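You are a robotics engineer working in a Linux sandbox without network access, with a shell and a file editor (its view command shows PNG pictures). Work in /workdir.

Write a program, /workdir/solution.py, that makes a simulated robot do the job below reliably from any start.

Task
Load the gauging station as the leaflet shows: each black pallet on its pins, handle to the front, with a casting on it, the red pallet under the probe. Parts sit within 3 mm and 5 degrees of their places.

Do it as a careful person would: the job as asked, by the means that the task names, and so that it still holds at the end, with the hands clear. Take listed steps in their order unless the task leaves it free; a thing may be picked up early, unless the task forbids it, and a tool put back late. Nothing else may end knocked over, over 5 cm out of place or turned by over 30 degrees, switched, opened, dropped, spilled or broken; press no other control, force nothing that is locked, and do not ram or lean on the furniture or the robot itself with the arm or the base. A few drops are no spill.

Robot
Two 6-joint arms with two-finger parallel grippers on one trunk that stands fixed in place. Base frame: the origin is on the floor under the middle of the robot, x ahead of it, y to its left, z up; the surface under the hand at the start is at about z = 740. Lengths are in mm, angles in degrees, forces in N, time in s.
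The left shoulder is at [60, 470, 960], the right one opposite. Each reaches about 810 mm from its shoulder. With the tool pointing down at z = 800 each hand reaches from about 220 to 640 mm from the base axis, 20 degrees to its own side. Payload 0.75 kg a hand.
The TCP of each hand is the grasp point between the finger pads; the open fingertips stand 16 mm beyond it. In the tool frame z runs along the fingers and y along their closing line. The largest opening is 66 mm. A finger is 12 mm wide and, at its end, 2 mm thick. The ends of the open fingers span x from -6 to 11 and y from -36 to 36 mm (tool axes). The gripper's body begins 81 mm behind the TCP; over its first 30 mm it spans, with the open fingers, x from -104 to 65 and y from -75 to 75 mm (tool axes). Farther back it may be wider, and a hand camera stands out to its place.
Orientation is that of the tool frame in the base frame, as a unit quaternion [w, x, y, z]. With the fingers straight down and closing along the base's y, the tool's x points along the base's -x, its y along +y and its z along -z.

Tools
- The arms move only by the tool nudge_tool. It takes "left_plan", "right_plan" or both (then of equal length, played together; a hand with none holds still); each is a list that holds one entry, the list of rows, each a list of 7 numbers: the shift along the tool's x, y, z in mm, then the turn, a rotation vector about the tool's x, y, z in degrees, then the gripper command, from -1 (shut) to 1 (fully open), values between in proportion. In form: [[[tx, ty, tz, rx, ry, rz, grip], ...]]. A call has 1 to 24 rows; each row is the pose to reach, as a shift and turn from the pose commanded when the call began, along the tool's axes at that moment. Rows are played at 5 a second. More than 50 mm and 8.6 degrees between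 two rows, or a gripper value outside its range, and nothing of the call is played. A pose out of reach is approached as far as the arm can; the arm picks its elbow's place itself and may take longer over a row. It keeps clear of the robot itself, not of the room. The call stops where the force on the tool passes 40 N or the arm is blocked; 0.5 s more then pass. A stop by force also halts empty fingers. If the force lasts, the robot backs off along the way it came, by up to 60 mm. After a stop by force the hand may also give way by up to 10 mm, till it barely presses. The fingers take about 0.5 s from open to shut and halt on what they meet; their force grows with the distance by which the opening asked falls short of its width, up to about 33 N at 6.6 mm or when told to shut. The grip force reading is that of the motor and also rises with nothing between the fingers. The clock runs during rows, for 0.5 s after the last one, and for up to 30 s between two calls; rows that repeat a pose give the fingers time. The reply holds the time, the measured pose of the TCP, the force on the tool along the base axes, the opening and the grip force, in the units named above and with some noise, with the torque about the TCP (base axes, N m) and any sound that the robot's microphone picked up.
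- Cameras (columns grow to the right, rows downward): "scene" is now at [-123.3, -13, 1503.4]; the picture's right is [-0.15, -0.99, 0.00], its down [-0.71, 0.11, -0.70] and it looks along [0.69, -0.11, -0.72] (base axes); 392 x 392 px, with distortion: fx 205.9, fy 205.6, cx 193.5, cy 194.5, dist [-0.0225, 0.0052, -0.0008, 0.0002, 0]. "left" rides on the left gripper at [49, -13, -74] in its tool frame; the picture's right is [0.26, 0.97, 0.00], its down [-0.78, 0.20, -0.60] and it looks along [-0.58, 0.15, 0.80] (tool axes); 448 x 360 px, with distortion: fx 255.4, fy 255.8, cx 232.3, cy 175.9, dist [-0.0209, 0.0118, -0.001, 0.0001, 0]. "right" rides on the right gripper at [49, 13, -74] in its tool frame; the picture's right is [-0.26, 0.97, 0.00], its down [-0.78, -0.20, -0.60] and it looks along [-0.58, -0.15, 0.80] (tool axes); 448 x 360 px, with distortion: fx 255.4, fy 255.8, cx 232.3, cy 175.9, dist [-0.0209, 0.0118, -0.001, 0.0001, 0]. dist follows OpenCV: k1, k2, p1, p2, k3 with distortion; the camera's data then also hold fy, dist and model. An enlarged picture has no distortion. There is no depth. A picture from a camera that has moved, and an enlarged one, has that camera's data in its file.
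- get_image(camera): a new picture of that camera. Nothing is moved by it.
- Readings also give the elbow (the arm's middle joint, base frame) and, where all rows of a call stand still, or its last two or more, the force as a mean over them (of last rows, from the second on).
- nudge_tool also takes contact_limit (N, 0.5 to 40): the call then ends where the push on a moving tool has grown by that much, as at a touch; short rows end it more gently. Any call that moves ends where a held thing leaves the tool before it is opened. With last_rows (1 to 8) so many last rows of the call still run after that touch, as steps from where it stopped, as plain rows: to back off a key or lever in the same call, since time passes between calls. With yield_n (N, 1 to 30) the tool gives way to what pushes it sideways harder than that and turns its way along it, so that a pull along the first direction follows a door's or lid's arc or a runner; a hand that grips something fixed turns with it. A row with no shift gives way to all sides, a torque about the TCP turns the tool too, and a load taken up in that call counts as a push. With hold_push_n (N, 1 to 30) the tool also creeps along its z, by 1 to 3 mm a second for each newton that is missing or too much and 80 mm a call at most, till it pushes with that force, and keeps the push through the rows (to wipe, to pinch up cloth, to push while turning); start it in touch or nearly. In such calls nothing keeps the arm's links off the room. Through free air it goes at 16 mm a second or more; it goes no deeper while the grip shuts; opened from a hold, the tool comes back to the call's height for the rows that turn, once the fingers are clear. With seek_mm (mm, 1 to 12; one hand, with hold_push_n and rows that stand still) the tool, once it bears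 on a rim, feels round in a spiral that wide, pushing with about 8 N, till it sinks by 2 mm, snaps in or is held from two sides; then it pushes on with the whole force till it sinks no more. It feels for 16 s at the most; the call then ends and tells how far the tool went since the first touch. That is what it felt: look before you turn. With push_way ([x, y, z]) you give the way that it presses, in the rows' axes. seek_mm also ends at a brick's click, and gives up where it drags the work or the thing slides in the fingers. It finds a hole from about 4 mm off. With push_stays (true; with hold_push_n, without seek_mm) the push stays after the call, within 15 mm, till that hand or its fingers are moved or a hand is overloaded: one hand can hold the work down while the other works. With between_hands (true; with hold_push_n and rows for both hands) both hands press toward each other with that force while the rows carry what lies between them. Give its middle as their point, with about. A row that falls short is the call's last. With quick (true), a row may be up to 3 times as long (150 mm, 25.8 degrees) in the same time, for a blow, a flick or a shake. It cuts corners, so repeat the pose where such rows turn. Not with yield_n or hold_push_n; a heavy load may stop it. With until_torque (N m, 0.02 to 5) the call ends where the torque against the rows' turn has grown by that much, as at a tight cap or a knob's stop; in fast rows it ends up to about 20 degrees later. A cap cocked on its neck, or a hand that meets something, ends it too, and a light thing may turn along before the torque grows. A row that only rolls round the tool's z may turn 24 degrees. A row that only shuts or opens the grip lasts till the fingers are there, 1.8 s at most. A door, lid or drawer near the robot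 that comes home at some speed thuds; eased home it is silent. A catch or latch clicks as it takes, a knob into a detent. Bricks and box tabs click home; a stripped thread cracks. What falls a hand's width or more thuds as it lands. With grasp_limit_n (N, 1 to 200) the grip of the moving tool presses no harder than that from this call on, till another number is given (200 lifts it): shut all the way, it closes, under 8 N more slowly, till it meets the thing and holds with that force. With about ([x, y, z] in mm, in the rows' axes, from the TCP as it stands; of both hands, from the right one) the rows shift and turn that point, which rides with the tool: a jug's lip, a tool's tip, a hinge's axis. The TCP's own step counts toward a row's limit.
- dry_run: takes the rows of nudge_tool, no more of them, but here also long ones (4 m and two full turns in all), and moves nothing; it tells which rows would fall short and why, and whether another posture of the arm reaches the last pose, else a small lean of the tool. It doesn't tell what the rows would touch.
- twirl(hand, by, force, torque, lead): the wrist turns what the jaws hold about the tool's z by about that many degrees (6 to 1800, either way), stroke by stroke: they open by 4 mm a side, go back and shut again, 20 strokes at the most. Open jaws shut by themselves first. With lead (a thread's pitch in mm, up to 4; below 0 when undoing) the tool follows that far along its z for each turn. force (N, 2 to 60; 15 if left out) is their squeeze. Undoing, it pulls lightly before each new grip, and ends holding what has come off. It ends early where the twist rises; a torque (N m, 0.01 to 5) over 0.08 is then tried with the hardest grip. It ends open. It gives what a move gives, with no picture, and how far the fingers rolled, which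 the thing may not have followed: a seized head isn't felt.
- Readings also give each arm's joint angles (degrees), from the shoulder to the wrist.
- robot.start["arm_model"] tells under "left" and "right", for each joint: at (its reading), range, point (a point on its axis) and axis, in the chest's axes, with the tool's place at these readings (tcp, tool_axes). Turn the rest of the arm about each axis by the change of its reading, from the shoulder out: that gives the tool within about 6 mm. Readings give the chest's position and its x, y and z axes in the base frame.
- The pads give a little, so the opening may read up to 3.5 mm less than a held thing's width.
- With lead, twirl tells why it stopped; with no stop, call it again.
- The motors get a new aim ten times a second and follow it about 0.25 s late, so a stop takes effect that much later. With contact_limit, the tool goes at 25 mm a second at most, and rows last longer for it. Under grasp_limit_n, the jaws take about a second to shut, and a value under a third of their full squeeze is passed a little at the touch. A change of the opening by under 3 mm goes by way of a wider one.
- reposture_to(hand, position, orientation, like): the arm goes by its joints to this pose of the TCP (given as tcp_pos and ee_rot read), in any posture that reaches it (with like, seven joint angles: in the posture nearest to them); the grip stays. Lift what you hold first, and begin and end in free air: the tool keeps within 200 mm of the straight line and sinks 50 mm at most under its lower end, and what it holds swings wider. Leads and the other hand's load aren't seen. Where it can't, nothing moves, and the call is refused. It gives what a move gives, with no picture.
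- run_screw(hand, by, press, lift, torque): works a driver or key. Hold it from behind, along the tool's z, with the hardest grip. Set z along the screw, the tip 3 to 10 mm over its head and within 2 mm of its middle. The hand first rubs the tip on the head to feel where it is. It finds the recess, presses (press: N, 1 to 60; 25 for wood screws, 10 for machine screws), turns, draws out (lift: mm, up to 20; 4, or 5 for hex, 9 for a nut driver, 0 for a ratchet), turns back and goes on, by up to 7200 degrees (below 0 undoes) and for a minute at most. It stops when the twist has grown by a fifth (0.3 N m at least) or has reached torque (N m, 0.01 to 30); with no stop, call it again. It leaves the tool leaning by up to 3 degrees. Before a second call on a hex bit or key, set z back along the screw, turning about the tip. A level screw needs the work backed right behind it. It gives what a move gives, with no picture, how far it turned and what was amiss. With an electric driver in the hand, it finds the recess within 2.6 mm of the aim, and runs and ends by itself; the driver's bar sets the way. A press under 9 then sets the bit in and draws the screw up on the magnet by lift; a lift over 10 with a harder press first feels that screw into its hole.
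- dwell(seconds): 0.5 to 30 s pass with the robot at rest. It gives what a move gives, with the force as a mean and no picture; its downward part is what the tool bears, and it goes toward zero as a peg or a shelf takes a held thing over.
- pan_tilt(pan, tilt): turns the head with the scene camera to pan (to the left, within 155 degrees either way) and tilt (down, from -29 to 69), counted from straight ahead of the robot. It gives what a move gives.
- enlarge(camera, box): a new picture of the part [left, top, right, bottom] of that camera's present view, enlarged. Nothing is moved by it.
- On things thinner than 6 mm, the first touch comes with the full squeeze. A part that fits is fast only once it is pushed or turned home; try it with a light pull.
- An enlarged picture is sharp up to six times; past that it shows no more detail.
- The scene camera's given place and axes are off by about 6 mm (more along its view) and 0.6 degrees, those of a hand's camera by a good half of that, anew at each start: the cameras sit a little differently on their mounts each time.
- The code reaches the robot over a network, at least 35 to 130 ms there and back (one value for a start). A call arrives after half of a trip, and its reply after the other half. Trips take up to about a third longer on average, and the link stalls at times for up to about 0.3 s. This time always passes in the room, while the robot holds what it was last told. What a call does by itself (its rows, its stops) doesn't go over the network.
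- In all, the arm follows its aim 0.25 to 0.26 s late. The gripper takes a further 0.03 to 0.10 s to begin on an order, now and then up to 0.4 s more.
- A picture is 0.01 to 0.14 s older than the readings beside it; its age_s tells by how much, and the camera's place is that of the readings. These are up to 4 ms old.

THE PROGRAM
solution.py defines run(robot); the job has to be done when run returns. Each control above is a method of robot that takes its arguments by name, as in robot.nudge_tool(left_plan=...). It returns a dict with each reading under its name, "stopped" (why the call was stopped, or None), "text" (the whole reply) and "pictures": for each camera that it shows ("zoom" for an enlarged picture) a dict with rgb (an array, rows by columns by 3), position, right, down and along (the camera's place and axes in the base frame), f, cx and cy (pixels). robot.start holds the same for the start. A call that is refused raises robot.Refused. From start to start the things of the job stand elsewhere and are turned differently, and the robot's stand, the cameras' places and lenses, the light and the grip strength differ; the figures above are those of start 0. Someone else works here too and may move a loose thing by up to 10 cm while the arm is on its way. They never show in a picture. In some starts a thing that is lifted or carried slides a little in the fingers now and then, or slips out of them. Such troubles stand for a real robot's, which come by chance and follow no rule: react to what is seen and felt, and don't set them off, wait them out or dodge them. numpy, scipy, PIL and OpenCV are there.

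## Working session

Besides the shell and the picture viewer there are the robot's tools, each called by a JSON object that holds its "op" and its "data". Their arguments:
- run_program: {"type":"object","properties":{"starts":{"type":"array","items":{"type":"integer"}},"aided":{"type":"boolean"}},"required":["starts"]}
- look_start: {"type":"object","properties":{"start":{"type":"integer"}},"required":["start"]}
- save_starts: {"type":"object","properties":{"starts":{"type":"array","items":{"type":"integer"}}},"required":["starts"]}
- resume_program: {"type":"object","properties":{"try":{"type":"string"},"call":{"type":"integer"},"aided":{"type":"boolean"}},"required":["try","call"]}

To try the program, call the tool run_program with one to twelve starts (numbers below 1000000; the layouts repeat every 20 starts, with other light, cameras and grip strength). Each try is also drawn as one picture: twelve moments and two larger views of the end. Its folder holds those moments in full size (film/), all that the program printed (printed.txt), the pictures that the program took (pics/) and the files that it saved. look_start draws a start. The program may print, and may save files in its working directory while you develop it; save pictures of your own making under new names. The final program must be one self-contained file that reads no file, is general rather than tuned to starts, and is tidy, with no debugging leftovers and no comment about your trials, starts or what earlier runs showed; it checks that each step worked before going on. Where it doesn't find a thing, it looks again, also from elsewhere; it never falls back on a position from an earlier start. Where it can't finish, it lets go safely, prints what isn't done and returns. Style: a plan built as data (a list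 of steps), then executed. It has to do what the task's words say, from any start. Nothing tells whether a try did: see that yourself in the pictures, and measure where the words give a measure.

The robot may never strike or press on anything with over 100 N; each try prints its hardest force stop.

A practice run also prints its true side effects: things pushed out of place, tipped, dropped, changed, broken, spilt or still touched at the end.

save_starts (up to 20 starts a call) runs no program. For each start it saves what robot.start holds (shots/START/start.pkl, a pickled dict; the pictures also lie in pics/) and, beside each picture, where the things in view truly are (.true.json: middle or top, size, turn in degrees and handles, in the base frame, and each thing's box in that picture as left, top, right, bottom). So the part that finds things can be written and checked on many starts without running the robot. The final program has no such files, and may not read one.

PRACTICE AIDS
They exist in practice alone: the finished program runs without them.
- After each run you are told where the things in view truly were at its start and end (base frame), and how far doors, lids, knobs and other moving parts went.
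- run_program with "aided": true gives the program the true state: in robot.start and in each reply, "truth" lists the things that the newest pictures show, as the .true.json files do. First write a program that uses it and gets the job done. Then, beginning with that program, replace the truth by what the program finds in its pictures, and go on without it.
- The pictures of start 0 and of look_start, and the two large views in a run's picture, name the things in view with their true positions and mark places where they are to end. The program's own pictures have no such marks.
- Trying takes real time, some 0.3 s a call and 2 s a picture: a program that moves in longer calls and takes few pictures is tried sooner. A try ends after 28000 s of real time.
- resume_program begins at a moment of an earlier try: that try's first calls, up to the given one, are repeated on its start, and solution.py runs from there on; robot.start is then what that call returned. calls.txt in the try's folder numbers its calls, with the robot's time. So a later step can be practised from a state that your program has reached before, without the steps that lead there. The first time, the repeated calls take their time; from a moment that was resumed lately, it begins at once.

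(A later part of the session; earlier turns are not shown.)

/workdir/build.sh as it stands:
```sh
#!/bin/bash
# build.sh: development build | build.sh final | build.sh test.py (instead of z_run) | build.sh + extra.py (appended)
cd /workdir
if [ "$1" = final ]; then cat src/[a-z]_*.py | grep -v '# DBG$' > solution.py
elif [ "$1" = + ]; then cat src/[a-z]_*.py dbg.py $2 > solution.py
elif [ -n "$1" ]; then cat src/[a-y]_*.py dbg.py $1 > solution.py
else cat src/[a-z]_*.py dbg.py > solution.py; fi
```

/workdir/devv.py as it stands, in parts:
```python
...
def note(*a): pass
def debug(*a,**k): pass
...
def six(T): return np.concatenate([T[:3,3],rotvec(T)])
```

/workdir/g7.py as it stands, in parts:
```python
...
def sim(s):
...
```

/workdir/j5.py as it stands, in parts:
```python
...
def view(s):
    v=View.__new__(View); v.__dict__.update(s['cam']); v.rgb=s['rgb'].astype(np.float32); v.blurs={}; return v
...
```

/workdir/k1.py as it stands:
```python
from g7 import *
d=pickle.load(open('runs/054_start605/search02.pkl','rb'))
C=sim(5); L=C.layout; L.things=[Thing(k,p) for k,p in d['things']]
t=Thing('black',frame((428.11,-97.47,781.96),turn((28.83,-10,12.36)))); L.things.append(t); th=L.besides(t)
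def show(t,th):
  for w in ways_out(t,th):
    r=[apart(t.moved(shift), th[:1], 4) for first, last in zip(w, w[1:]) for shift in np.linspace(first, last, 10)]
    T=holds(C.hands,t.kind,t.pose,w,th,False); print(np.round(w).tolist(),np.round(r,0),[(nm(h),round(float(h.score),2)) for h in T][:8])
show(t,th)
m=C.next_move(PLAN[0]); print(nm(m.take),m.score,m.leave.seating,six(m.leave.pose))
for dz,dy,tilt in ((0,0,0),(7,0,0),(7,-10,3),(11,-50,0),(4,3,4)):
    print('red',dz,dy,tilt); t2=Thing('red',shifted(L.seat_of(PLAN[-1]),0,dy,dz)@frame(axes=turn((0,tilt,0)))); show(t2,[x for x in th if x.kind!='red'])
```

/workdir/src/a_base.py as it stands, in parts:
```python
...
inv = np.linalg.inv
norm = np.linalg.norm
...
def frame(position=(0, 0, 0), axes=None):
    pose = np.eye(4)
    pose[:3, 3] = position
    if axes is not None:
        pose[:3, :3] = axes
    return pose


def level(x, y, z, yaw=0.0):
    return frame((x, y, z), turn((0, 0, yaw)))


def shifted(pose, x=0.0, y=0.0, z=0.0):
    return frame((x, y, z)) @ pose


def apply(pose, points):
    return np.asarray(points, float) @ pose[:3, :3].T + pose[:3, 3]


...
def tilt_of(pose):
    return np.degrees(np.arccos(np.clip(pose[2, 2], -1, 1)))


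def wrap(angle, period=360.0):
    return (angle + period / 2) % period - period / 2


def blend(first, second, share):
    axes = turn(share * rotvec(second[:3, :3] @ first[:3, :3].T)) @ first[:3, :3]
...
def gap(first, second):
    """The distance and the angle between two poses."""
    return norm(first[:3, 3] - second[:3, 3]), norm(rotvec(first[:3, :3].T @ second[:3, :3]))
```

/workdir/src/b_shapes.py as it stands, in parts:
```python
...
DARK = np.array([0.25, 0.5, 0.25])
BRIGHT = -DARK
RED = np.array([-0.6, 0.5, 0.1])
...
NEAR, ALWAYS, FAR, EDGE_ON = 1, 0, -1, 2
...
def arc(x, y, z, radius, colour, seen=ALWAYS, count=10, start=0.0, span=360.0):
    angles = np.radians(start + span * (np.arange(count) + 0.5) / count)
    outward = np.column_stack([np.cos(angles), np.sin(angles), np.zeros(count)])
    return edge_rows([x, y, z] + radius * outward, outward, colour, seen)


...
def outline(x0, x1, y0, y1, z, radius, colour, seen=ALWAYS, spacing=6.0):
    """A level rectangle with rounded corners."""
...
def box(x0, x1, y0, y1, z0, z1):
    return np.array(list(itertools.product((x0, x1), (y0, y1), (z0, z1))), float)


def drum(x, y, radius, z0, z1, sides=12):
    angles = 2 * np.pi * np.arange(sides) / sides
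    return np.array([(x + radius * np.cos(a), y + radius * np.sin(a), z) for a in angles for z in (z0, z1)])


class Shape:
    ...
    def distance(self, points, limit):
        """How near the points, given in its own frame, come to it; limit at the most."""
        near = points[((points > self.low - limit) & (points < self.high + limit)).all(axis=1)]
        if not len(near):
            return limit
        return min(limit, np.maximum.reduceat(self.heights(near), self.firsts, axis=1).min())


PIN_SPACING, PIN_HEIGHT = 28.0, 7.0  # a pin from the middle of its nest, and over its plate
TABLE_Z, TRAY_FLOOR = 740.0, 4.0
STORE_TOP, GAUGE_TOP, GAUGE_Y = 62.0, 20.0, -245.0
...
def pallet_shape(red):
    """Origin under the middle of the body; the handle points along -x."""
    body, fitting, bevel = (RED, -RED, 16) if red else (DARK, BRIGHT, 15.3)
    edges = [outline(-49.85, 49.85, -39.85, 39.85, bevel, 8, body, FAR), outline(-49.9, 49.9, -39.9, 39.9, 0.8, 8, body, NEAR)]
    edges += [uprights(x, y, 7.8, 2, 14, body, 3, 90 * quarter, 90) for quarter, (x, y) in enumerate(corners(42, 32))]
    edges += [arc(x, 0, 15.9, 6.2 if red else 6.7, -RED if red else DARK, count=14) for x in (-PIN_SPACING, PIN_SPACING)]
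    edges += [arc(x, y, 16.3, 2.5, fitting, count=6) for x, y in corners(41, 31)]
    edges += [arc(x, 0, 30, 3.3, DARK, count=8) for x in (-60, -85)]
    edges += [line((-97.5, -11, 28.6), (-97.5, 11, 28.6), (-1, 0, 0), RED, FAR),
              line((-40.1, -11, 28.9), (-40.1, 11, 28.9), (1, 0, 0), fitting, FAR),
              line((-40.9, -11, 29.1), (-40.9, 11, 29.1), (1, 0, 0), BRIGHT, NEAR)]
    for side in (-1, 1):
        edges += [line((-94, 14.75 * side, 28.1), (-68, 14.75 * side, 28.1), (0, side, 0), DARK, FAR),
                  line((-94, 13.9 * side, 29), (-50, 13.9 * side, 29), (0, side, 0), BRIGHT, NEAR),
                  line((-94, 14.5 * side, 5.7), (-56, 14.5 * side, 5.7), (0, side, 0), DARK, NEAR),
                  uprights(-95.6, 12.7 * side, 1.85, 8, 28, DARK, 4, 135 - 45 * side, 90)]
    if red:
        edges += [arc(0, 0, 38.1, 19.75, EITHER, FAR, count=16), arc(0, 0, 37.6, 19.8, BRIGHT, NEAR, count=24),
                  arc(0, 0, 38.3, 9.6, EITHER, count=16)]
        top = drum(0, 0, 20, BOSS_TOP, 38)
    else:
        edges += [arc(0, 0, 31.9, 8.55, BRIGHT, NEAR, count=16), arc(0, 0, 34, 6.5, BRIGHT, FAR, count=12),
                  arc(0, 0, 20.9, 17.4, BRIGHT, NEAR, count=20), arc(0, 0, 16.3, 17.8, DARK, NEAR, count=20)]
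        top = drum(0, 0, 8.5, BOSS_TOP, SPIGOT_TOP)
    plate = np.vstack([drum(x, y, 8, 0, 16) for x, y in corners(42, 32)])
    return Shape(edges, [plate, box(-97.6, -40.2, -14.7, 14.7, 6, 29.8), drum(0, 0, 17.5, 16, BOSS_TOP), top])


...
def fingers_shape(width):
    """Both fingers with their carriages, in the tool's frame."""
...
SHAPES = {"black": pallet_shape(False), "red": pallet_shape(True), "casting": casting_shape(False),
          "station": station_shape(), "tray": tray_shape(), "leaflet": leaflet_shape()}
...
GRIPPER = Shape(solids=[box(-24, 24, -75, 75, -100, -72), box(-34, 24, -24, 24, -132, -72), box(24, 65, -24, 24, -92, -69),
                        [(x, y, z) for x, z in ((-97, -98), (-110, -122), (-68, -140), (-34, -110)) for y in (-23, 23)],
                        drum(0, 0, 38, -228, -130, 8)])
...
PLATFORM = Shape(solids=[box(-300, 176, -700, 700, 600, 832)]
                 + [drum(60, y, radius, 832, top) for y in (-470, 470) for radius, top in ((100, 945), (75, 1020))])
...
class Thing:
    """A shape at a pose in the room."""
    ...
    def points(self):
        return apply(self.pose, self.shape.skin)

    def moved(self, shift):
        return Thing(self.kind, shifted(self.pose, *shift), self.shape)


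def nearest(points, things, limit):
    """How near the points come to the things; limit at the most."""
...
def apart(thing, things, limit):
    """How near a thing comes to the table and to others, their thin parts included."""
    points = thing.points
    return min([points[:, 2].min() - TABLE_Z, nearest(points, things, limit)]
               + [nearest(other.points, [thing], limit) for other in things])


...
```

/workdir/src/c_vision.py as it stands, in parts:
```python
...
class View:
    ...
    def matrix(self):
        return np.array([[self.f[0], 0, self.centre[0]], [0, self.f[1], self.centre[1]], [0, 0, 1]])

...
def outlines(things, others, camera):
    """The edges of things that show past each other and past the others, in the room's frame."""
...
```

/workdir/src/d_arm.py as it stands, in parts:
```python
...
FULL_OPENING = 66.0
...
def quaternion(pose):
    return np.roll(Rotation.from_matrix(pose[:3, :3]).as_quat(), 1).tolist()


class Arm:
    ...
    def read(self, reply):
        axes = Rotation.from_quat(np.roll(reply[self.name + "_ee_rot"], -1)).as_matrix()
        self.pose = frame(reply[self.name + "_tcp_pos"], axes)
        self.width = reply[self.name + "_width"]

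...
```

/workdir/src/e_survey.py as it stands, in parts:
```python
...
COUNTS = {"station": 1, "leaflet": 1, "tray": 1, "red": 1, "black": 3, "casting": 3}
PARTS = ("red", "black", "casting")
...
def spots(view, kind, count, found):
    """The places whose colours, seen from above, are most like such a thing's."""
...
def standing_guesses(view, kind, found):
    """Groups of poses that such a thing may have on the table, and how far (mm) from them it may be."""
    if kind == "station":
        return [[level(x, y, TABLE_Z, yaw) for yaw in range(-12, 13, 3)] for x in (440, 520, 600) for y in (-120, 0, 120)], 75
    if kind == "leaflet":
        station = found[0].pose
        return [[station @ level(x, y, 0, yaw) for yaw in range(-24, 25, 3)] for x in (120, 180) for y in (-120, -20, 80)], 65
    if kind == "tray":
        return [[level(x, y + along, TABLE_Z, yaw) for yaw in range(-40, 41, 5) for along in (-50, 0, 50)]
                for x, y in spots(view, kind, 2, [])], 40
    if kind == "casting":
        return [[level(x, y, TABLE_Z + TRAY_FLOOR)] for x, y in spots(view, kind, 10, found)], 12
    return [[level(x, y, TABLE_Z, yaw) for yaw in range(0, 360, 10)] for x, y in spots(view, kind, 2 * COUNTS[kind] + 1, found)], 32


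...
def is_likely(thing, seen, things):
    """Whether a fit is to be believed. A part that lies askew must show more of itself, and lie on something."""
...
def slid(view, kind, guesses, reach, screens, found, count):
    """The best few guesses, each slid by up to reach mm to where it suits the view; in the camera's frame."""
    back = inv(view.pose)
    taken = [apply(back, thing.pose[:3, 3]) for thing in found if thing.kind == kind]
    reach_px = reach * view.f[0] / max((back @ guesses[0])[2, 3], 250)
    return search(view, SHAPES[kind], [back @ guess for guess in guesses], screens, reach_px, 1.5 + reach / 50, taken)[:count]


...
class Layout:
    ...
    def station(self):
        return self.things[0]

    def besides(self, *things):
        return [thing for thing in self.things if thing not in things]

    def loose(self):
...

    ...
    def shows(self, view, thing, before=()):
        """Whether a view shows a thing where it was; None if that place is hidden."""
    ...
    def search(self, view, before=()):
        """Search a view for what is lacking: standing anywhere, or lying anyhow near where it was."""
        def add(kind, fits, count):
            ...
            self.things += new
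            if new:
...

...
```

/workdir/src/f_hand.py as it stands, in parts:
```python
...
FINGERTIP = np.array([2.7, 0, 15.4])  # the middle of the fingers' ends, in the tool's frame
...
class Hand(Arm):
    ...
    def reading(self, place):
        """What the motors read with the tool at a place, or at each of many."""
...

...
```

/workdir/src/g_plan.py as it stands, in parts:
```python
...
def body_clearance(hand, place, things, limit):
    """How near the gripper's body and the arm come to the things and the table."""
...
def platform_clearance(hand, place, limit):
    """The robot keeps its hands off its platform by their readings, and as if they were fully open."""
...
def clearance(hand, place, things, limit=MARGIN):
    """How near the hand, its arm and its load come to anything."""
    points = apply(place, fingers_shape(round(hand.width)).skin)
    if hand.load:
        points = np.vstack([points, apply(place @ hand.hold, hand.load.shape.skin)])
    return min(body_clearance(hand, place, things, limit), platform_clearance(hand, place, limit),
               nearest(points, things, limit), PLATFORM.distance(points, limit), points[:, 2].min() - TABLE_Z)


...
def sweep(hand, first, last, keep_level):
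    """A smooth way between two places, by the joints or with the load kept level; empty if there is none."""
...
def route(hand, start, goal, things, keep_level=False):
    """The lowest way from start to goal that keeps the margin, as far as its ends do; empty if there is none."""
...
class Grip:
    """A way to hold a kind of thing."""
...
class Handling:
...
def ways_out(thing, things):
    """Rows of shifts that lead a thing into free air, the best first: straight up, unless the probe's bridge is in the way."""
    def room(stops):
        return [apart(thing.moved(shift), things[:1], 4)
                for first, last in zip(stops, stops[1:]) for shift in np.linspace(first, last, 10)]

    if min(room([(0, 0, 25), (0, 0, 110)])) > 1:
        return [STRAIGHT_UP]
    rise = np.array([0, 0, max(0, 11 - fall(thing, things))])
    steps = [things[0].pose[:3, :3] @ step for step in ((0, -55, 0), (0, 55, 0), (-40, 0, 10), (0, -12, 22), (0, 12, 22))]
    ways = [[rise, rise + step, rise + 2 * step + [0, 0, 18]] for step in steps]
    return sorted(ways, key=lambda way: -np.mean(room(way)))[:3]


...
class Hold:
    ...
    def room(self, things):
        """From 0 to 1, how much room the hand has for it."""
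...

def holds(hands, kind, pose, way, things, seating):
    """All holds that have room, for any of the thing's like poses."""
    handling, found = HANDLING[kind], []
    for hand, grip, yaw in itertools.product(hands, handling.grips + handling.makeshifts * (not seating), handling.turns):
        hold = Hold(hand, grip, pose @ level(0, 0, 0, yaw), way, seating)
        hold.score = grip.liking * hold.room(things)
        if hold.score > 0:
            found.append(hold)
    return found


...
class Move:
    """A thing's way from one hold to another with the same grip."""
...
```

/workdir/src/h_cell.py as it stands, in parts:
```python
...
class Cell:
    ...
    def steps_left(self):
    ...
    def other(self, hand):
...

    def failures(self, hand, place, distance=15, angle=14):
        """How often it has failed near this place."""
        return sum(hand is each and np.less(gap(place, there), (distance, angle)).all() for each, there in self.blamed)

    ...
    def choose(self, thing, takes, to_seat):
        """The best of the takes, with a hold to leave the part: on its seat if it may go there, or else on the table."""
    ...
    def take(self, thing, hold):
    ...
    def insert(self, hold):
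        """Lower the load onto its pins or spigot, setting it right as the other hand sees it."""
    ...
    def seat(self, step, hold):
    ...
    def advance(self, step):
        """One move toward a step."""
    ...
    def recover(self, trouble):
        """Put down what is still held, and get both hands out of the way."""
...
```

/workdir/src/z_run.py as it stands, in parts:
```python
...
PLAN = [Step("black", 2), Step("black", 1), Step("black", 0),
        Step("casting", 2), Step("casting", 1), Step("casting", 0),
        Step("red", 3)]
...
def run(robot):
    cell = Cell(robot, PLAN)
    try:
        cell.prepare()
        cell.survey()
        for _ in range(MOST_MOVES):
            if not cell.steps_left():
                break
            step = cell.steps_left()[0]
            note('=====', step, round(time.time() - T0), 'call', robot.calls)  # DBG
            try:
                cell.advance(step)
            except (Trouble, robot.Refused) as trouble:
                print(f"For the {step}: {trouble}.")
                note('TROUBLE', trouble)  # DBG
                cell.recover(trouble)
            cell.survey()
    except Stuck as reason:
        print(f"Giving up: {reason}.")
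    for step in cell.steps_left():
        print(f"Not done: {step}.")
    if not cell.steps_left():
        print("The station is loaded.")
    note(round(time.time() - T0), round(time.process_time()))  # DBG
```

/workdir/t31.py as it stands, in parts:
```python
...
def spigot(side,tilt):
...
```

```bash
cd /workdir && python3 - <<'E'
p='src/g_plan.py'; s=open(p).read()
s=s.replace('''    ways = [[rise, rise + step, rise + 2 * step + [0, 0, 18]] for step in steps]
    return sorted(ways, key=lambda way: -np.mean(room(way)))[:3]
''','''    ways = sorted(([rise, rise + step, rise + 2 * step + [0, 0, 18]] for step in steps), key=lambda way: -np.mean(room(way)))
    return ways[:1] + [way for way in ways[1:] if min(room(way)) > 0]
''')
open(p,'w').write(s)
E
python3 k1.py | cut -c1-150
cat > k2.py <<'E'
# planner on perturbed layouts
from g7 import *
def overlap(t,others): return apart(t.moved((0,0,12 if t.kind!='casting' else 0)),[o.moved((0,0,12)) if o.kind in ('black','red','tray') else o for o in others],9)<9 if t.kind!='casting' else False
def perturb(C,rng):
    L=C.layout; tray=[t for t in L.things if t.kind=='tray'][0]; cast=[t for t in L.things if t.kind=='casting']
    for t in [t for t in L.things if t.kind in ('black','red','tray')]:
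        big=t.kind!='tray' and rng.random()<0.3
        for _ in range(50):
            if big: a=rng.uniform(0,2*np.pi); d=rng.uniform(50,100)*np.array([np.cos(a),np.sin(a)])
            else: d=rng.uniform(-25,25,2)
            yaw=rng.uniform(-8,8) if t.kind=='tray' else rng.uniform(-25,25) if t.kind=='black' else rng.uniform(-180,180)
            new=Thing(t.kind,shifted(t.pose,*d)@level(0,0,0,yaw))
            if not overlap(new,[o for o in L.besides(t) if o.kind!='casting']) and new.points[:,0].min()>(185 if t.kind!='tray' else 205):
                if t is tray:
                    for c in cast: c.pose=new.pose@inv(t.pose)@c.pose@level(0,0,0,rng.uniform(0,60))
                t.pose=new.pose; break
if __name__=='__main__':
  for s in map(int,sys.argv[1:]):
    t0=time.time(); C=sim(s%20); perturb(C,np.random.default_rng(s)); start=[(t.kind,six(t.pose)[[0,1,5]].round().tolist()) for t in C.layout.things]
    try:
        for k in range(18):
            if C.steps_left(): C.advance(C.steps_left()[0])
        if C.steps_left(): C.o.append('!!LOOP')
    except (Trouble,Stuck) as e: C.o.append(f'!!{e} {[(t.kind,six(t.pose)[[0,1,5]].round().tolist()) for t in C.layout.loose()]} station {C.layout.station.pose[:2,3].round()}')
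    print(s,f'{time.time()-t0:.0f}s',' | '.join(C.o),flush=True)
E
export OMP_NUM_THREADS=1 OPENBLAS_NUM_THREADS=1
(python3 k2.py $(seq 0 39) > ka.txt 2>&1 &  python3 k2.py $(seq 40 79) > kb.txt 2>&1; wait) > /dev/null 2>&1 &
sleep 2; echo started
```

```text
[[0.0, 0.0, 11.0], [-0.0, 12.0, 33.0], [-0.0, 24.0, 73.0]] [2. 1. 4. 4. 4. 4. 4. 4. 4. 4. 4. 4. 4. 4. 4. 4. 4. 4. 4. 4.] [('l-69/-50', 0.26), ('l-69/-
[[0.0, 0.0, 11.0], [-40.0, -0.0, 21.0], [-80.0, -0.0, 49.0]] [2. 1. 2. 4. 3. 3. 4. 4. 4. 4. 4. 4. 4. 4. 4. 4. 4. 4. 4. 4.] [('l-69/-50', 0.26), ('r-69
l-69/-50 0.5092449045561025 True [460.11 -12.52 802.     0.     0.     0.05]
red 0 0 0
[[0.0, 0.0, 11.0], [0.0, -55.0, 11.0], [0.0, -110.0, 29.0]] [4 4 4 4 4 4 4 4 4 4 4 4 4 4 4 4 4 4 4 4] [('r-72/10L', 0.08), ('r-73/17L', 0.15), ('r-73/
red 7 0 0
[[0.0, 0.0, 5.0], [0.0, -55.0, 5.0], [0.0, -110.0, 23.0]] [4 4 4 4 4 4 4 4 4 4 4 4 4 4 4 4 4 4 4 4] [('r-72/10L', 0.08), ('r-73/17L', 0.15), ('r-73/-1
red 7 -10 3
[[0.0, 0.0, 8.0], [0.0, -55.0, 8.0], [0.0, -110.0, 26.0]] [4 4 4 4 4 4 4 4 4 4 4 4 4 4 4 4 4 4 4 4] [('r-72/20L', 0.15), ('r-72/10L', 0.23), ('r-73/17
red 11 -50 0
[[0.0, 0.0, 0.0], [0.0, -55.0, 0.0], [0.0, -110.0, 18.0]] [4 4 4 4 4 4 4 4 4 4 4 4 4 4 4 4 4 4 4 4] [('r-69/30', 0.58), ('r-69/20', 0.92), ('r-69/10',
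[[0.0, 0.0, 0.0], [0.0, -12.0, 22.0], [0.0, -24.0, 62.0]] [4 4 4 4 4 4 4 4 4 4 4 4 4 4 4 4 4 4 4 4] [('r-69/30', 0.58), ('r-69/20', 0.92), ('r-69/10',
red 4 3 4
[[0.0, 0.0, 11.0], [0.0, -55.0, 11.0], [0.0, -110.0, 29.0]] [4 4 4 4 4 4 4 4 4 4 4 4 4 4 4 4 4 4 4 4] [('r-10/50', 0.04)]
started
```

```bash
cd /workdir && cat src/[a-z]_*.py | grep -v '# DBG$' > /tmp/final.py && python3 - <<'E'
import ast,re,collections
src=open('/tmp/final.py').read(); tree=ast.parse(src)
words=collections.Counter(re.findall(r'[A-Za-z_]\w*',src))
names=set()
for n in ast.walk(tree):
    if isinstance(n,(ast.FunctionDef,ast.ClassDef)): names.add(n.name)
    elif isinstance(n,ast.Name) and isinstance(n.ctx,ast.Store): names.add(n.id)
    elif isinstance(n,ast.Attribute) and isinstance(n.ctx,ast.Store): names.add(n.attr)
    elif isinstance(n,ast.arg): names.add(n.arg)
    elif isinstance(n,ast.alias): names.add(n.asname or n.name)
print('once only:',[n for n in names if words[n]<2])
# unused locals / args
for f in ast.walk(tree):
    if isinstance(f,ast.FunctionDef):
        st={n.id for n in ast.walk(f) if isinstance(n,ast.Name) and isinstance(n.ctx,ast.Store)}|{a.arg for a in f.args.args}
        ld={n.id for n in ast.walk(f) if isinstance(n,ast.Name) and isinstance(n.ctx,ast.Load)}
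        u=st-ld-{'_','self'}
        if u: print(f.name,u)
L=[len(l) for l in src.splitlines()]; print(len(L),'lines; >120:',sum(l>120 for l in L),'>130:',sum(l>130 for l in L),'max',max(L))
for w in ('note(','debug(','keep_','six(','.raw','.fit','time.','pickle','open('): print(w,src.count(w))
E
python3 -m pyflakes --version; python3 -m pycodestyle --version; grep -n "keep_" /tmp/final.py | head
```

```text
once only: ['__post_init__', '__str__', 'run', 'wrap']
1834 lines; >120: 38 >130: 3 max 132
note( 0
debug( 0
keep_ 4
six( 0
.raw 0
.fit 0
time. 0
pickle 0
open( 0
1184:def sweep(hand, first, last, keep_level):
1190:    if not keep_level:
1210:def route(hand, start, goal, things, keep_level=False):
1230:        legs = [sweep(hand, first, last, keep_level) for first, last in zip([start] + stops, stops + [goal]) if first is not last]
python3.13: No module named pyflakes
python3.13: No module named pycodestyle
```

```bash
cd /workdir && awk 'length>120 && !/# DBG$/ {print FILENAME":"FNR": "$0}' src/*.py
```

```text
src/b_shapes.py:128:     edges = [outline(-49.85, 49.85, -39.85, 39.85, bevel, 8, body, FAR), outline(-49.9, 49.9, -39.9, 39.9, 0.8, 8, body, NEAR)]
src/b_shapes.py:130:     edges += [arc(x, 0, 15.9, 6.2 if red else 6.7, -RED if red else DARK, count=14) for x in (-PIN_SPACING, PIN_SPACING)]
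src/b_shapes.py:169:     solids += [drum(0, GAUGE_Y, radius, low, top, 6) for radius, low, top in ((3, 90, 120), (9, 112, 140), (13, 165, 188))]
src/b_shapes.py:225: GRIPPER = Shape(solids=[box(-24, 24, -75, 75, -100, -72), box(-34, 24, -24, 24, -132, -72), box(24, 65, -24, 24, -92, -69),
src/c_vision.py:49:         pixels, _ = cv2.initUndistortRectifyMap(view.matrix(), view.dist, None, whole.matrix(), (width, height), cv2.CV_32FC2)
src/c_vision.py:51:         cv2.copyTo(cv2.remap(view.rgb, pixels, None, cv2.INTER_CUBIC, borderMode=cv2.BORDER_REPLICATE), inside, whole.rgb)
src/c_vision.py:95:     """Slide each guess over the picture by up to reach pixels, but not onto a taken place; the best (score, pose) first."""
src/d_arm.py:151:             self.read(self.robot.reposture_to(hand=self.name, position=pose[:3, 3].tolist(), orientation=quaternion(pose),
src/e_survey.py:68:         return [[level(x, y, TABLE_Z, yaw) for yaw in range(-12, 13, 3)] for x in (440, 520, 600) for y in (-120, 0, 120)], 75
src/e_survey.py:71:         return [[station @ level(x, y, 0, yaw) for yaw in range(-24, 25, 3)] for x in (120, 180) for y in (-120, -20, 80)], 65
src/e_survey.py:77:     return [[level(x, y, TABLE_Z, yaw) for yaw in range(0, 360, 10)] for x, y in spots(view, kind, 2 * COUNTS[kind] + 1, found)], 32
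src/e_survey.py:104:     return thing.kind in PARTS and (tilt_of(thing.pose) > (6 if thing.kind == "casting" else 3) or thing.pose[2, 3] > TABLE_Z + 9)
src/e_survey.py:133:     return search(view, SHAPES[kind], [back @ guess for guess in guesses], screens, reach_px, 1.5 + reach / 50, taken)[:count]
src/e_survey.py:162:             if is_likely(thing, seen, found) and all(gap(thing.pose, other.pose)[0] > 35 for other in found if other.kind == kind):
src/e_survey.py:233:         self.doubted += [thing for thing in self.besides(self.station, *self.doubted) if self.shows(view, thing) is False]
src/e_survey.py:265:         """Where a part that the head doesn't see may be: where it was, under the platform's edge, behind the station."""
src/e_survey.py:268:         places += [(x + ahead, y + along) for ahead, along in ((0, -240), (0, 0), (130, -240), (130, 0), (80, -480), (80, 330))]
src/f_hand.py:44:         self.load, self.grasp, self.hold = None, None, None  # what it carries, by which grip, and at what pose to the tool
src/g_plan.py:16:     return PLATFORM.distance(apply(hand.reading(place), np.vstack([GRIPPER.skin, fingers_shape(FULL_OPENING).skin])), limit)
src/g_plan.py:59:         level_path = [frame(place[:3, 3] + WRIST_TO_TCP * (axes[:, 2] - place[:3, 2]), axes) for place, axes in zip(path, turns)]
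src/g_plan.py:93:         legs = [sweep(hand, first, last, keep_level) for first, last in zip([start] + stops, stops + [goal]) if first is not last]
src/g_plan.py:116:                 choices.append((counts.min() * counts.mean() * min(leeway + 40, 60) * (130 - slope) / max(distance, 300), place))
src/g_plan.py:160:     return Grip(frame([0, 0, depth] - axes @ (FINGERTIP - [0, 0, 6]), axes), liking * (1 - abs(tilt) / 200), FULL_OPENING, (45, 58))
src/g_plan.py:174:     "casting": Handling([casting_grip(tilt, *kind) for tilt in range(-50, 51, 10) for kind in ((10, 1.0), (15, 0.7))], [],
src/g_plan.py:183:     """Rows of shifts that lead a thing into free air, the best first: straight up, unless the probe's bridge is in the way."""
src/g_plan.py:191:     steps = [things[0].pose[:3, :3] @ step for step in ((0, -55, 0), (0, 55, 0), (-40, 0, 10), (0, -12, 22), (0, 12, 22))]
src/g_plan.py:192:     ways = sorted(([rise, rise + step, rise + 2 * step + [0, 0, 18]] for step in steps), key=lambda way: -np.mean(room(way)))
src/g_plan.py:222:                 score = min(score, (platform_clearance(hand, place, 27) - 3) / 24, (nearest(fingers, things, 11) - 2) / 9,
src/g_plan.py:230:     for hand, grip, yaw in itertools.product(hands, handling.grips + handling.makeshifts * (not seating), handling.turns):
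src/g_plan.py:276:     firsts, seconds = (np.array([np.minimum(hold.score, hold.hand.leeway(spots @ hold.grip.pose) / 22) for hold in each])
src/g_plan.py:296:             moves.append(Move(thing, take, leave, liking * min(score, max(rooms)) * (1 - gap(take.pose, spot)[1] / 900)))
src/h_cell.py:8:     """Whether a part is on its seat, or no more than that far above: not beside it, and not up on the pins or the spigot.
src/h_cell.py:59:         path = path or hand.load and route(hand, hand.place, goal, things, True) or route(hand, hand.place, goal, things)
src/h_cell.py:120:         """The best of the takes, with a hold to leave the part: on its seat if it may go there, or else on the table."""
src/h_cell.py:124:         leaves = holds(self.hands, thing.kind, seat, [seat[:3, :3] @ (x, 0, z)], things if to_seat else things[:1], True)
src/h_cell.py:328:         fitting.sort(key=lambda thing: (all(norm(thing.pose[:3, 3] - spot) > 30 for spot in self.relayed), thing.pose[1, 3]))
src/h_cell.py:331:             to_seat = thing.kind == step.kind and apart(seated, [other for other in askew if other is not thing], 10) >= 10
src/h_cell.py:333:                 choices = (holds(self.hands, thing.kind, thing.pose, way, things, False) for way in ways_out(thing, things))
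```

```bash
cd /workdir && python3 - <<'E'
def rep(p,pairs):
    p='src/'+p; s=open(p).read()
    for a,b in pairs:
        assert s.count(a)==1,(p,a,s.count(a))
        s=s.replace(a,b)
    open(p,'w').write(s)
rep('a_base.py',[('''def wrap(angle, period=360.0):
    return (angle + period / 2) % period - period / 2


''','')])
open('dbg.py','a').write('def wrap(angle, period=360.0): return (angle + period / 2) % period - period / 2\n')
rep('b_shapes.py',[
('''bevel, 8, body, FAR), outline(-49.9,''','''bevel, 8, body, FAR),
             outline(-49.9,'''),
('''    edges += [arc(x, 0, 15.9, 6.2 if red else 6.7, -RED if red else DARK, count=14) for x in (-PIN_SPACING, PIN_SPACING)]
''','''    edges += [arc(x, 0, 15.9, *hole, count=14) for x in (-PIN_SPACING, PIN_SPACING)]
'''),
('''    body, fitting, bevel = (RED, -RED, 16) if red else (DARK, BRIGHT, 15.3)
''','''    body, fitting, bevel, hole = (RED, -RED, 16, (6.2, -RED)) if red else (DARK, BRIGHT, 15.3, (6.7, DARK))
'''),
('''    solids += [drum(0, GAUGE_Y, radius, low, top, 6) for radius, low, top in ((3, 90, 120), (9, 112, 140), (13, 165, 188))]
''','''    solids += [drum(0, GAUGE_Y, *probe_part, 6) for probe_part in ((3, 90, 120), (9, 112, 140), (13, 165, 188))]
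'''),
('''box(-34, 24, -24, 24, -132, -72), box(24, 65, -24, 24, -92, -69),
                        [(x, y, z) for x, z in ((-97, -98), (-110, -122), (-68, -140), (-34, -110)) for y in (-23, 23)],
                        drum(0, 0, 38, -228, -130, 8)])''','''box(-34, 24, -24, 24, -132, -72),
                        box(24, 65, -24, 24, -92, -69), drum(0, 0, 38, -228, -130, 8),
                        [(x, y, z) for x, z in ((-97, -98), (-110, -122), (-68, -140), (-34, -110))
                         for y in (-23, 23)]])'''),
])
rep('c_vision.py',[
('''whole.matrix(), (width, height), cv2.CV_32FC2)''','''whole.matrix(), (width, height),
                                                cv2.CV_32FC2)'''),
('''        cv2.copyTo(cv2.remap(view.rgb, pixels, None, cv2.INTER_CUBIC, borderMode=cv2.BORDER_REPLICATE), inside, whole.rgb)
''','''        part = cv2.remap(view.rgb, pixels, None, cv2.INTER_CUBIC, borderMode=cv2.BORDER_REPLICATE)
        cv2.copyTo(part, inside, whole.rgb)
'''),
('''"""Slide each guess over the picture by up to reach pixels, but not onto a taken place; the best (score, pose) first."""''',
 '''"""Slide each guess by up to reach pixels, but not onto a taken place; the best (score, pose) first."""'''),
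])
rep('d_arm.py',[
('''position=pose[:3, 3].tolist(), orientation=quaternion(pose),
                                              like=np.insert(joints, 2, 0).tolist()))''','''position=pose[:3, 3].tolist(),
                                              orientation=quaternion(pose), like=np.insert(joints, 2, 0).tolist()))'''),
])
rep('e_survey.py',[
('''for yaw in range(-12, 13, 3)] for x in (440''','''for yaw in range(-12, 13, 3)]
                for x in (440'''),
('''        station = found[0].pose
        return [[station @ level(x, y, 0, yaw) for yaw in range(-24, 25, 3)] for x in''','''        return [[found[0].pose @ level(x, y, 0, yaw) for yaw in range(-24, 25, 3)]
                for x in'''),
('''for yaw in range(0, 360, 10)] for x, y in spots(view, kind, 2 * COUNTS''','''for yaw in range(0, 360, 10)]
            for x, y in spots(view, kind, 2 * COUNTS'''),
('''    return thing.kind in PARTS and (tilt_of(thing.pose) > (6 if thing.kind == "casting" else 3) or thing.pose[2, 3] > TABLE_Z + 9)
''','''    tilted = tilt_of(thing.pose) > (6 if thing.kind == "casting" else 3)
    return thing.kind in PARTS and (tilted or thing.pose[2, 3] > TABLE_Z + 9)
'''),
('''    reach_px = reach * view.f[0] / max((back @ guesses[0])[2, 3], 250)
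    return search(view, SHAPES[kind], [back @ guess for guess in guesses], screens,''','''    guesses = [back @ guess for guess in guesses]
    reach_px = reach * view.f[0] / max(guesses[0][2, 3], 250)
    return search(view, SHAPES[kind], guesses, screens,'''),
('''            if is_likely(thing, seen, found) and all(gap(thing.pose, other.pose)[0] > 35 for other in found if other.kind == kind):
''','''            is_new = all(gap(thing.pose, other.pose)[0] > 35 for other in found if other.kind == kind)
            if is_new and is_likely(thing, seen, found):
'''),
('''        self.doubted += [thing for thing in self.besides(self.station, *self.doubted) if self.shows(view, thing) is False]
''','''        trusted = self.besides(self.station, *self.doubted)
        self.doubted += [thing for thing in trusted if self.shows(view, thing) is False]
'''),
('''"""Where a part that the head doesn't see may be: where it was, under the platform's edge, behind the station."""''',
 '''"""Where a part may be hidden from the head: where it was, under the platform's edge, behind the station."""'''),
('''        places += [(x + ahead, y + along) for ahead, along in ((0, -240), (0, 0), (130, -240), (130, 0), (80, -480), (80, 330))]
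''','''        places += [(x + ahead, y + along)
                   for ahead, along in ((0, -240), (0, 0), (130, -240), (130, 0), (80, -480), (80, 330))]
'''),
])
rep('f_hand.py',[
('''        self.load, self.grasp, self.hold = None, None, None  # what it carries, by which grip, and at what pose to the tool
''','''        self.load = self.grasp = self.hold = None  # what it carries, by which grip, and at what pose to the tool
'''),
])
rep('g_plan.py',[
('''    return PLATFORM.distance(apply(hand.reading(place), np.vstack([GRIPPER.skin, fingers_shape(FULL_OPENING).skin])), limit)
''','''    points = np.vstack([GRIPPER.skin, fingers_shape(FULL_OPENING).skin])
    return PLATFORM.distance(apply(hand.reading(place), points), limit)
'''),
('''(axes[:, 2] - place[:3, 2]), axes) for place, axes in zip(path, turns)]''','''(axes[:, 2] - place[:3, 2]), axes)
                      for place, axes in zip(path, turns)]'''),
('''        legs = [sweep(hand, first, last, keep_level) for first, last in zip([start] + stops, stops + [goal]) if first is not last]
''','''        legs = [sweep(hand, first, last, keep_level)
                for first, last in zip([start] + stops, stops + [goal]) if first is not last]
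'''),
('''                choices.append((counts.min() * counts.mean() * min(leeway + 40, 60) * (130 - slope) / max(distance, 300), place))
''','''                ease = min(leeway + 40, 60) * (130 - slope) / max(distance, 300)
                choices.append((counts.min() * counts.mean() * ease, place))
'''),
('''    return Grip(frame([0, 0, depth] - axes @ (FINGERTIP - [0, 0, 6]), axes), liking * (1 - abs(tilt) / 200), FULL_OPENING, (45, 58))
''','''    pose = frame([0, 0, depth] - axes @ (FINGERTIP - [0, 0, 6]), axes)
    return Grip(pose, liking * (1 - abs(tilt) / 200), FULL_OPENING, (45, 58))
'''),
('''for kind in ((10, 1.0), (15, 0.7))], [],
                        list(range''','''for kind in ((10, 1.0), (15, 0.7))],
                        [], list(range'''),
('''"""Rows of shifts that lead a thing into free air, the best first: straight up, unless the probe's bridge is in the way."""''',
 '''"""Rows of shifts that lead a thing into free air, the best first: up, unless the probe's bridge is in the way."""'''),
('''    steps = [things[0].pose[:3, :3] @ step for step in ((0, -55, 0), (0, 55, 0), (-40, 0, 10), (0, -12, 22), (0, 12, 22))]
    ways = sorted(([rise, rise + step, rise + 2 * step + [0, 0, 18]] for step in steps), key=lambda way: -np.mean(room(way)))
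''','''    steps = [(0, -55, 0), (0, 55, 0), (-40, 0, 10), (0, -12, 22), (0, 12, 22)] @ things[0].pose[:3, :3].T
    ways = [[rise, rise + step, rise + 2 * step + [0, 0, 18]] for step in steps]
    ways.sort(key=lambda way: -np.mean(room(way)))
'''),
('''                score = min(score, (platform_clearance(hand, place, 27) - 3) / 24, (nearest(fingers, things, 11) - 2) / 9,
                            (fingers[:, 2].min() - TABLE_Z + 5) / 3, (body_clearance(hand, place, things, 24) - 5) / 19)
''','''                score = min(score, (nearest(fingers, things, 11) - 2) / 9, (fingers[:, 2].min() - TABLE_Z + 5) / 3,
                            (platform_clearance(hand, place, 27) - 3) / 24,
                            (body_clearance(hand, place, things, 24) - 5) / 19)
'''),
('''    for hand, grip, yaw in itertools.product(hands, handling.grips + handling.makeshifts * (not seating), handling.turns):
''','''    grips = handling.grips if seating else handling.grips + handling.makeshifts
    for hand, grip, yaw in itertools.product(hands, grips, handling.turns):
'''),
('''hold.grip.pose) / 22) for hold in each])
                       for each in (takes, leaves))''','''hold.grip.pose) / 22)
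                                 for hold in each]) for each in (takes, leaves))'''),
('''            moves.append(Move(thing, take, leave, liking * min(score, max(rooms)) * (1 - gap(take.pose, spot)[1] / 900)))
''','''            score = liking * min(score, max(rooms)) * (1 - gap(take.pose, spot)[1] / 900)
            moves.append(Move(thing, take, leave, score))
'''),
])
rep('h_cell.py',[
('''"""Whether a part is on its seat, or no more than that far above: not beside it, and not up on the pins or the spigot.''',
 '''"""Whether a part is on its seat, or at most that far above: not beside it, nor up on the pins or the spigot.'''),
('''        path = path or hand.load and route(hand, hand.place, goal, things, True) or route(hand, hand.place, goal, things)
''','''        if hand.load:
            path = route(hand, hand.place, goal, things, keep_level=True)
        path = path or route(hand, hand.place, goal, things)
'''),
('''"""The best of the takes, with a hold to leave the part: on its seat if it may go there, or else on the table."""''',
 '''"""The best move from one of the takes: to the part's seat if it may go there, or else to a free spot."""'''),
('''        leaves = holds(self.hands, thing.kind, seat, [seat[:3, :3] @ (x, 0, z)], things if to_seat else things[:1], True)
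''','''        way = [seat[:3, :3] @ (x, 0, z)]
        leaves = holds(self.hands, thing.kind, seat, way, things if to_seat else things[:1], seating=True)
'''),
('''        fitting.sort(key=lambda thing: (all(norm(thing.pose[:3, 3] - spot) > 30 for spot in self.relayed), thing.pose[1, 3]))
''','''        fitting.sort(key=lambda thing: (not self.was_relayed(thing), thing.pose[1, 3]))
'''),
('''            to_seat = thing.kind == step.kind and apart(seated, [other for other in askew if other is not thing], 10) >= 10
''','''            in_the_way = [other for other in askew if other is not thing]
            to_seat = thing.kind == step.kind and apart(seated, in_the_way, 10) >= 10
'''),
('''                choices = (holds(self.hands, thing.kind, thing.pose, way, things, False) for way in ways_out(thing, things))
                move = self.choose(thing, next(filter(None, choices), []), to_seat)
''','''                takes = (holds(self.hands, thing.kind, thing.pose, way, things) for way in ways_out(thing, things))
                move = self.choose(thing, next(filter(None, takes), []), to_seat)
'''),
('''    def failures(self, hand, place''','''    def was_relayed(self, thing):
        return any(norm(thing.pose[:3, 3] - spot) < 30 for spot in self.relayed)

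    def failures(self, hand, place'''),
])
rep('g_plan.py',[("def holds(hands, kind, pose, way, things, seating):","def holds(hands, kind, pose, way, things, seating=False):")])
E
awk 'length>120 && !/# DBG$/ {print FILENAME":"FNR": "$0}' src/*.py; cat ka.txt kb.txt | sed -E 's/ \[x[^]]*\]//g; s/ e[0-9]+\/[0-9]+\/[0-9]+//g' | grep '!!'; wc -l ka.txt kb.txt
```

```text
   7 ka.txt
   7 kb.txt
  14 total
```

```bash
cd /workdir && python3 - <<'E'
p='src/a_base.py'; s=open(p).read()
s='''"""Loads the gauging station as its leaflet shows; the steps are in PLAN, at the end of the file.

The head's camera finds the things by their outlines. A hand takes a part as its own camera sees it, and lowers it onto
its seat while the other hand's camera watches. A part that can't go there in one grip is set down and gripped anew.
The table is surveyed after every move, so that a part which was moved or has slipped out is found and taken again.
"""
'''+s
open(p,'w').write(s)
p='src/z_run.py'; s=open(p).read()
s=s.replace('''    except Stuck as reason:
        print(f"Giving up: {reason}.")
''','''    except (Stuck, robot.Refused) as reason:
        print(f"Giving up: {reason}.")
        with contextlib.suppress(robot.Refused):
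            cell.recover(reason)
''')
open(p,'w').write(s)
E
sleep 560; cat ka.txt kb.txt | sed -E 's/ \[x[^]]*\]//g; s/ e[0-9]+\/[0-9]+\/[0-9]+//g' | grep '!!'; wc -l ka.txt kb.txt
```

```text
   26 ka.txt
   25 kb.txt
   51 total
```

```bash
cd /workdir && sleep 480; cat ka.txt kb.txt | sed -E 's/ \[x[^]]*\]//g; s/ e[0-9]+\/[0-9]+\/[0-9]+//g' | grep '!!'; wc -l ka.txt kb.txt; cat ka.txt kb.txt | awk -F'|' '{print NF}' | sort -n | uniq -c; pgrep -f k2.py
```

```text
   40 ka.txt
   39 kb.txt
   79 total
     21 7
     30 8
     21 9
      7 10
11417
```

```bash
cd /workdir; pgrep -f k2.py; wc -l ka.txt kb.txt; cat ka.txt kb.txt | sed -E 's/ \[x[^]]*\]//g; s/ e[0-9]+\/[0-9]+\/[0-9]+//g' | grep -E '!!|Error|Traceback'; cat ka.txt kb.txt | awk -F'|' '{print NF}' | sort -n | uniq -c; cat src/z_run.py; head -12 src/a_base.py
```

```text
   40 ka.txt
   40 kb.txt
   80 total
     21 7
     30 8
     22 9
      7 10


# ---------------------------------------------------------------- the plan

# As on the leaflet: the black pallets, then a casting on each, then the red pallet.
PLAN = [Step("black", 2), Step("black", 1), Step("black", 0),
        Step("casting", 2), Step("casting", 1), Step("casting", 0),
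        Step("red", 3)]
MOST_MOVES = 40


def run(robot):
    cell = Cell(robot, PLAN)
    try:
        cell.prepare()
        cell.survey()
        for _ in range(MOST_MOVES):
            if not cell.steps_left():
                break
            step = cell.steps_left()[0]
            note('=====', step, round(time.time() - T0), 'call', robot.calls)  # DBG
            try:
                cell.advance(step)
            except (Trouble, robot.Refused) as trouble:
                print(f"For the {step}: {trouble}.")
                note('TROUBLE', trouble)  # DBG
                cell.recover(trouble)
            cell.survey()
    except (Stuck, robot.Refused) as reason:
        print(f"Giving up: {reason}.")
        with contextlib.suppress(robot.Refused):
            cell.recover(reason)
    for step in cell.steps_left():
        print(f"Not done: {step}.")
    if not cell.steps_left():
        print("The station is loaded.")
    note(round(time.time() - T0), round(time.process_time()))  # DBG
"""Loads the gauging station as its leaflet shows; the steps are in PLAN, at the end of the file.

The head's camera finds the things by their outlines. A hand takes a part as its own camera sees it, and lowers it onto
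its seat while the other hand's camera watches. A part that can't go there in one grip is set down and gripped anew.
The table is surveyed after every move, so that a part which was moved or has slipped out is found and taken again.
"""
import contextlib
import copy
import functools
import itertools
from dataclasses import dataclass
```

```bash
cd /workdir && diff <(cat src_bak12/[a-z]_*.py) <(cat src/[a-z]_*.py) | grep '^>' | cut -c1-140 | head -120
```

```text
> """Loads the gauging station as its leaflet shows; the steps are in PLAN, at the end of the file.
> 
> The head's camera finds the things by their outlines. A hand takes a part as its own camera sees it, and lowers it onto
> its seat while the other hand's camera watches. A part that can't go there in one grip is set down and gripped anew.
> The table is surveyed after every move, so that a part which was moved or has slipped out is found and taken again.
> """
>     body, fitting, bevel, hole = (RED, -RED, 16, (6.2, -RED)) if red else (DARK, BRIGHT, 15.3, (6.7, DARK))
>     edges = [outline(-49.85, 49.85, -39.85, 39.85, bevel, 8, body, FAR),
>              outline(-49.9, 49.9, -39.9, 39.9, 0.8, 8, body, NEAR)]
>     edges += [arc(x, 0, 15.9, *hole, count=14) for x in (-PIN_SPACING, PIN_SPACING)]
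>     solids += [drum(0, GAUGE_Y, *probe_part, 6) for probe_part in ((3, 90, 120), (9, 112, 140), (13, 165, 188))]
> GRIPPER = Shape(solids=[box(-24, 24, -75, 75, -100, -72), box(-34, 24, -24, 24, -132, -72),
>                         box(24, 65, -24, 24, -92, -69), drum(0, 0, 38, -228, -130, 8),
>                         [(x, y, z) for x, z in ((-97, -98), (-110, -122), (-68, -140), (-34, -110))
>                          for y in (-23, 23)]])
>         pixels, _ = cv2.initUndistortRectifyMap(view.matrix(), view.dist, None, whole.matrix(), (width, height),
>                                                 cv2.CV_32FC2)
>         part = cv2.remap(view.rgb, pixels, None, cv2.INTER_CUBIC, borderMode=cv2.BORDER_REPLICATE)
>         cv2.copyTo(part, inside, whole.rgb)
>     """Slide each guess by up to reach pixels, but not onto a taken place; the best (score, pose) first."""
>             self.read(self.robot.reposture_to(hand=self.name, position=pose[:3, 3].tolist(),
>                                               orientation=quaternion(pose), like=np.insert(joints, 2, 0).tolist()))
>         return [[level(x, y, TABLE_Z, yaw) for yaw in range(-12, 13, 3)]
>                 for x in (440, 520, 600) for y in (-120, 0, 120)], 75
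>         return [[found[0].pose @ level(x, y, 0, yaw) for yaw in range(-24, 25, 3)]
>                 for x in (120, 180) for y in (-120, -20, 80)], 65
>     return [[level(x, y, TABLE_Z, yaw) for yaw in range(0, 360, 10)]
>             for x, y in spots(view, kind, 2 * COUNTS[kind] + 1, found)], 32
>     tilted = tilt_of(thing.pose) > (6 if thing.kind == "casting" else 3)
>     return thing.kind in PARTS and (tilted or thing.pose[2, 3] > TABLE_Z + 9)
>     guesses = [back @ guess for guess in guesses]
>     reach_px = reach * view.f[0] / max(guesses[0][2, 3], 250)
>     return search(view, SHAPES[kind], guesses, screens, reach_px, 1.5 + reach / 50, taken)[:count]
>             is_new = all(gap(thing.pose, other.pose)[0] > 35 for other in found if other.kind == kind)
>             if is_new and is_likely(thing, seen, found):
>         trusted = self.besides(self.station, *self.doubted)
>         self.doubted += [thing for thing in trusted if self.shows(view, thing) is False]
>         """Where a part may be hidden from the head: where it was, under the platform's edge, behind the station."""
>         places += [(x + ahead, y + along)
>                    for ahead, along in ((0, -240), (0, 0), (130, -240), (130, 0), (80, -480), (80, 330))]
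>         self.load = self.grasp = self.hold = None  # what it carries, by which grip, and at what pose to the tool
>     points = np.vstack([GRIPPER.skin, fingers_shape(FULL_OPENING).skin])
>     return PLATFORM.distance(apply(hand.reading(place), points), limit)
>         level_path = [frame(place[:3, 3] + WRIST_TO_TCP * (axes[:, 2] - place[:3, 2]), axes)
>                       for place, axes in zip(path, turns)]
>         legs = [sweep(hand, first, last, keep_level)
>                 for first, last in zip([start] + stops, stops + [goal]) if first is not last]
>                 ease = min(leeway + 40, 60) * (130 - slope) / max(distance, 300)
>                 choices.append((counts.min() * counts.mean() * ease, place))
>     pose = frame([0, 0, depth] - axes @ (FINGERTIP - [0, 0, 6]), axes)
>     return Grip(pose, liking * (1 - abs(tilt) / 200), FULL_OPENING, (45, 58))
>     "casting": Handling([casting_grip(tilt, *kind) for tilt in range(-50, 51, 10) for kind in ((10, 1.0), (15, 0.7))],
>                         [], list(range(0, 360, LUG_PITCH)), SPIGOT_TOP - BOSS_TOP, 0.5, (6.5, 16), [(0, 44), (0, 17)]),
> def ways_out(thing, things):
>     """Rows of shifts that lead a thing into free air, the best first: up, unless the probe's bridge is in the way."""
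>         return [apart(thing.moved(shift), things[:1], 4)
>                 for first, last in zip(stops, stops[1:]) for shift in np.linspace(first, last, 10)]
>     if min(room([(0, 0, 25), (0, 0, 110)])) > 1:
>         return [STRAIGHT_UP]
>     rise = np.array([0, 0, max(0, 11 - fall(thing, things))])
>     steps = [(0, -55, 0), (0, 55, 0), (-40, 0, 10), (0, -12, 22), (0, 12, 22)] @ things[0].pose[:3, :3].T
>     ways = [[rise, rise + step, rise + 2 * step + [0, 0, 18]] for step in steps]
>     ways.sort(key=lambda way: -np.mean(room(way)))
>     return ways[:1] + [way for way in ways[1:] if min(room(way)) > 0]
>                 score = min(score, (nearest(fingers, things, 11) - 2) / 9, (fingers[:, 2].min() - TABLE_Z + 5) / 3,
>                             (platform_clearance(hand, place, 27) - 3) / 24,
>                             (body_clearance(hand, place, things, 24) - 5) / 19)
> def holds(hands, kind, pose, way, things, seating=False):
>     grips = handling.grips if seating else handling.grips + handling.makeshifts
>     for hand, grip, yaw in itertools.product(hands, grips, handling.turns):
>     firsts, seconds = (np.array([np.minimum(hold.score, hold.hand.leeway(spots @ hold.grip.pose) / 22)
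>                                  for hold in each]) for each in (takes, leaves))
>             score = liking * min(score, max(rooms)) * (1 - gap(take.pose, spot)[1] / 900)
>             moves.append(Move(thing, take, leave, score))
>     """Whether a part is on its seat, or at most that far above: not beside it, nor up on the pins or the spigot.
>     def was_relayed(self, thing):
>         return any(norm(thing.pose[:3, 3] - spot) < 30 for spot in self.relayed)
> 
>         if hand.load:
>             path = route(hand, hand.place, goal, things, keep_level=True)
>         path = path or route(hand, hand.place, goal, things)
>         """The best move from one of the takes: to the part's seat if it may go there, or else to a free spot."""
>         way = [seat[:3, :3] @ (x, 0, z)]
>         leaves = holds(self.hands, thing.kind, seat, way, things if to_seat else things[:1], seating=True)
>         fitting.sort(key=lambda thing: (not self.was_relayed(thing), thing.pose[1, 3]))
>             in_the_way = [other for other in askew if other is not thing]
>             to_seat = thing.kind == step.kind and apart(seated, in_the_way, 10) >= 10
>                 takes = (holds(self.hands, thing.kind, thing.pose, way, things) for way in ways_out(thing, things))
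>                 move = self.choose(thing, next(filter(None, takes), []), to_seat)
>             self.lift(hand, ways_out(hand.parts()[-1], things)[0])
>     except (Stuck, robot.Refused) as reason:
>         with contextlib.suppress(robot.Refused):
>             cell.recover(reason)
```

```bash
cd /workdir && ./build.sh final && python3 -c "
import importlib.util as u
s=u.spec_from_file_location('s','solution.py'); m=u.module_from_spec(s); import sys; sys.modules['s']=m; s.loader.exec_module(m); print(m.PLAN[0], len(open('solution.py').readlines()))" && grep -nE "DBG|note\(|debug\(|pickle|open\(" solution.py; md5sum solution.py; rm -rf src_bak13; cp -r src src_bak13
```

```text
black pallet in the right nest 1865
c279c848fefca0bae4a30548bdb54cee  solution.py
```

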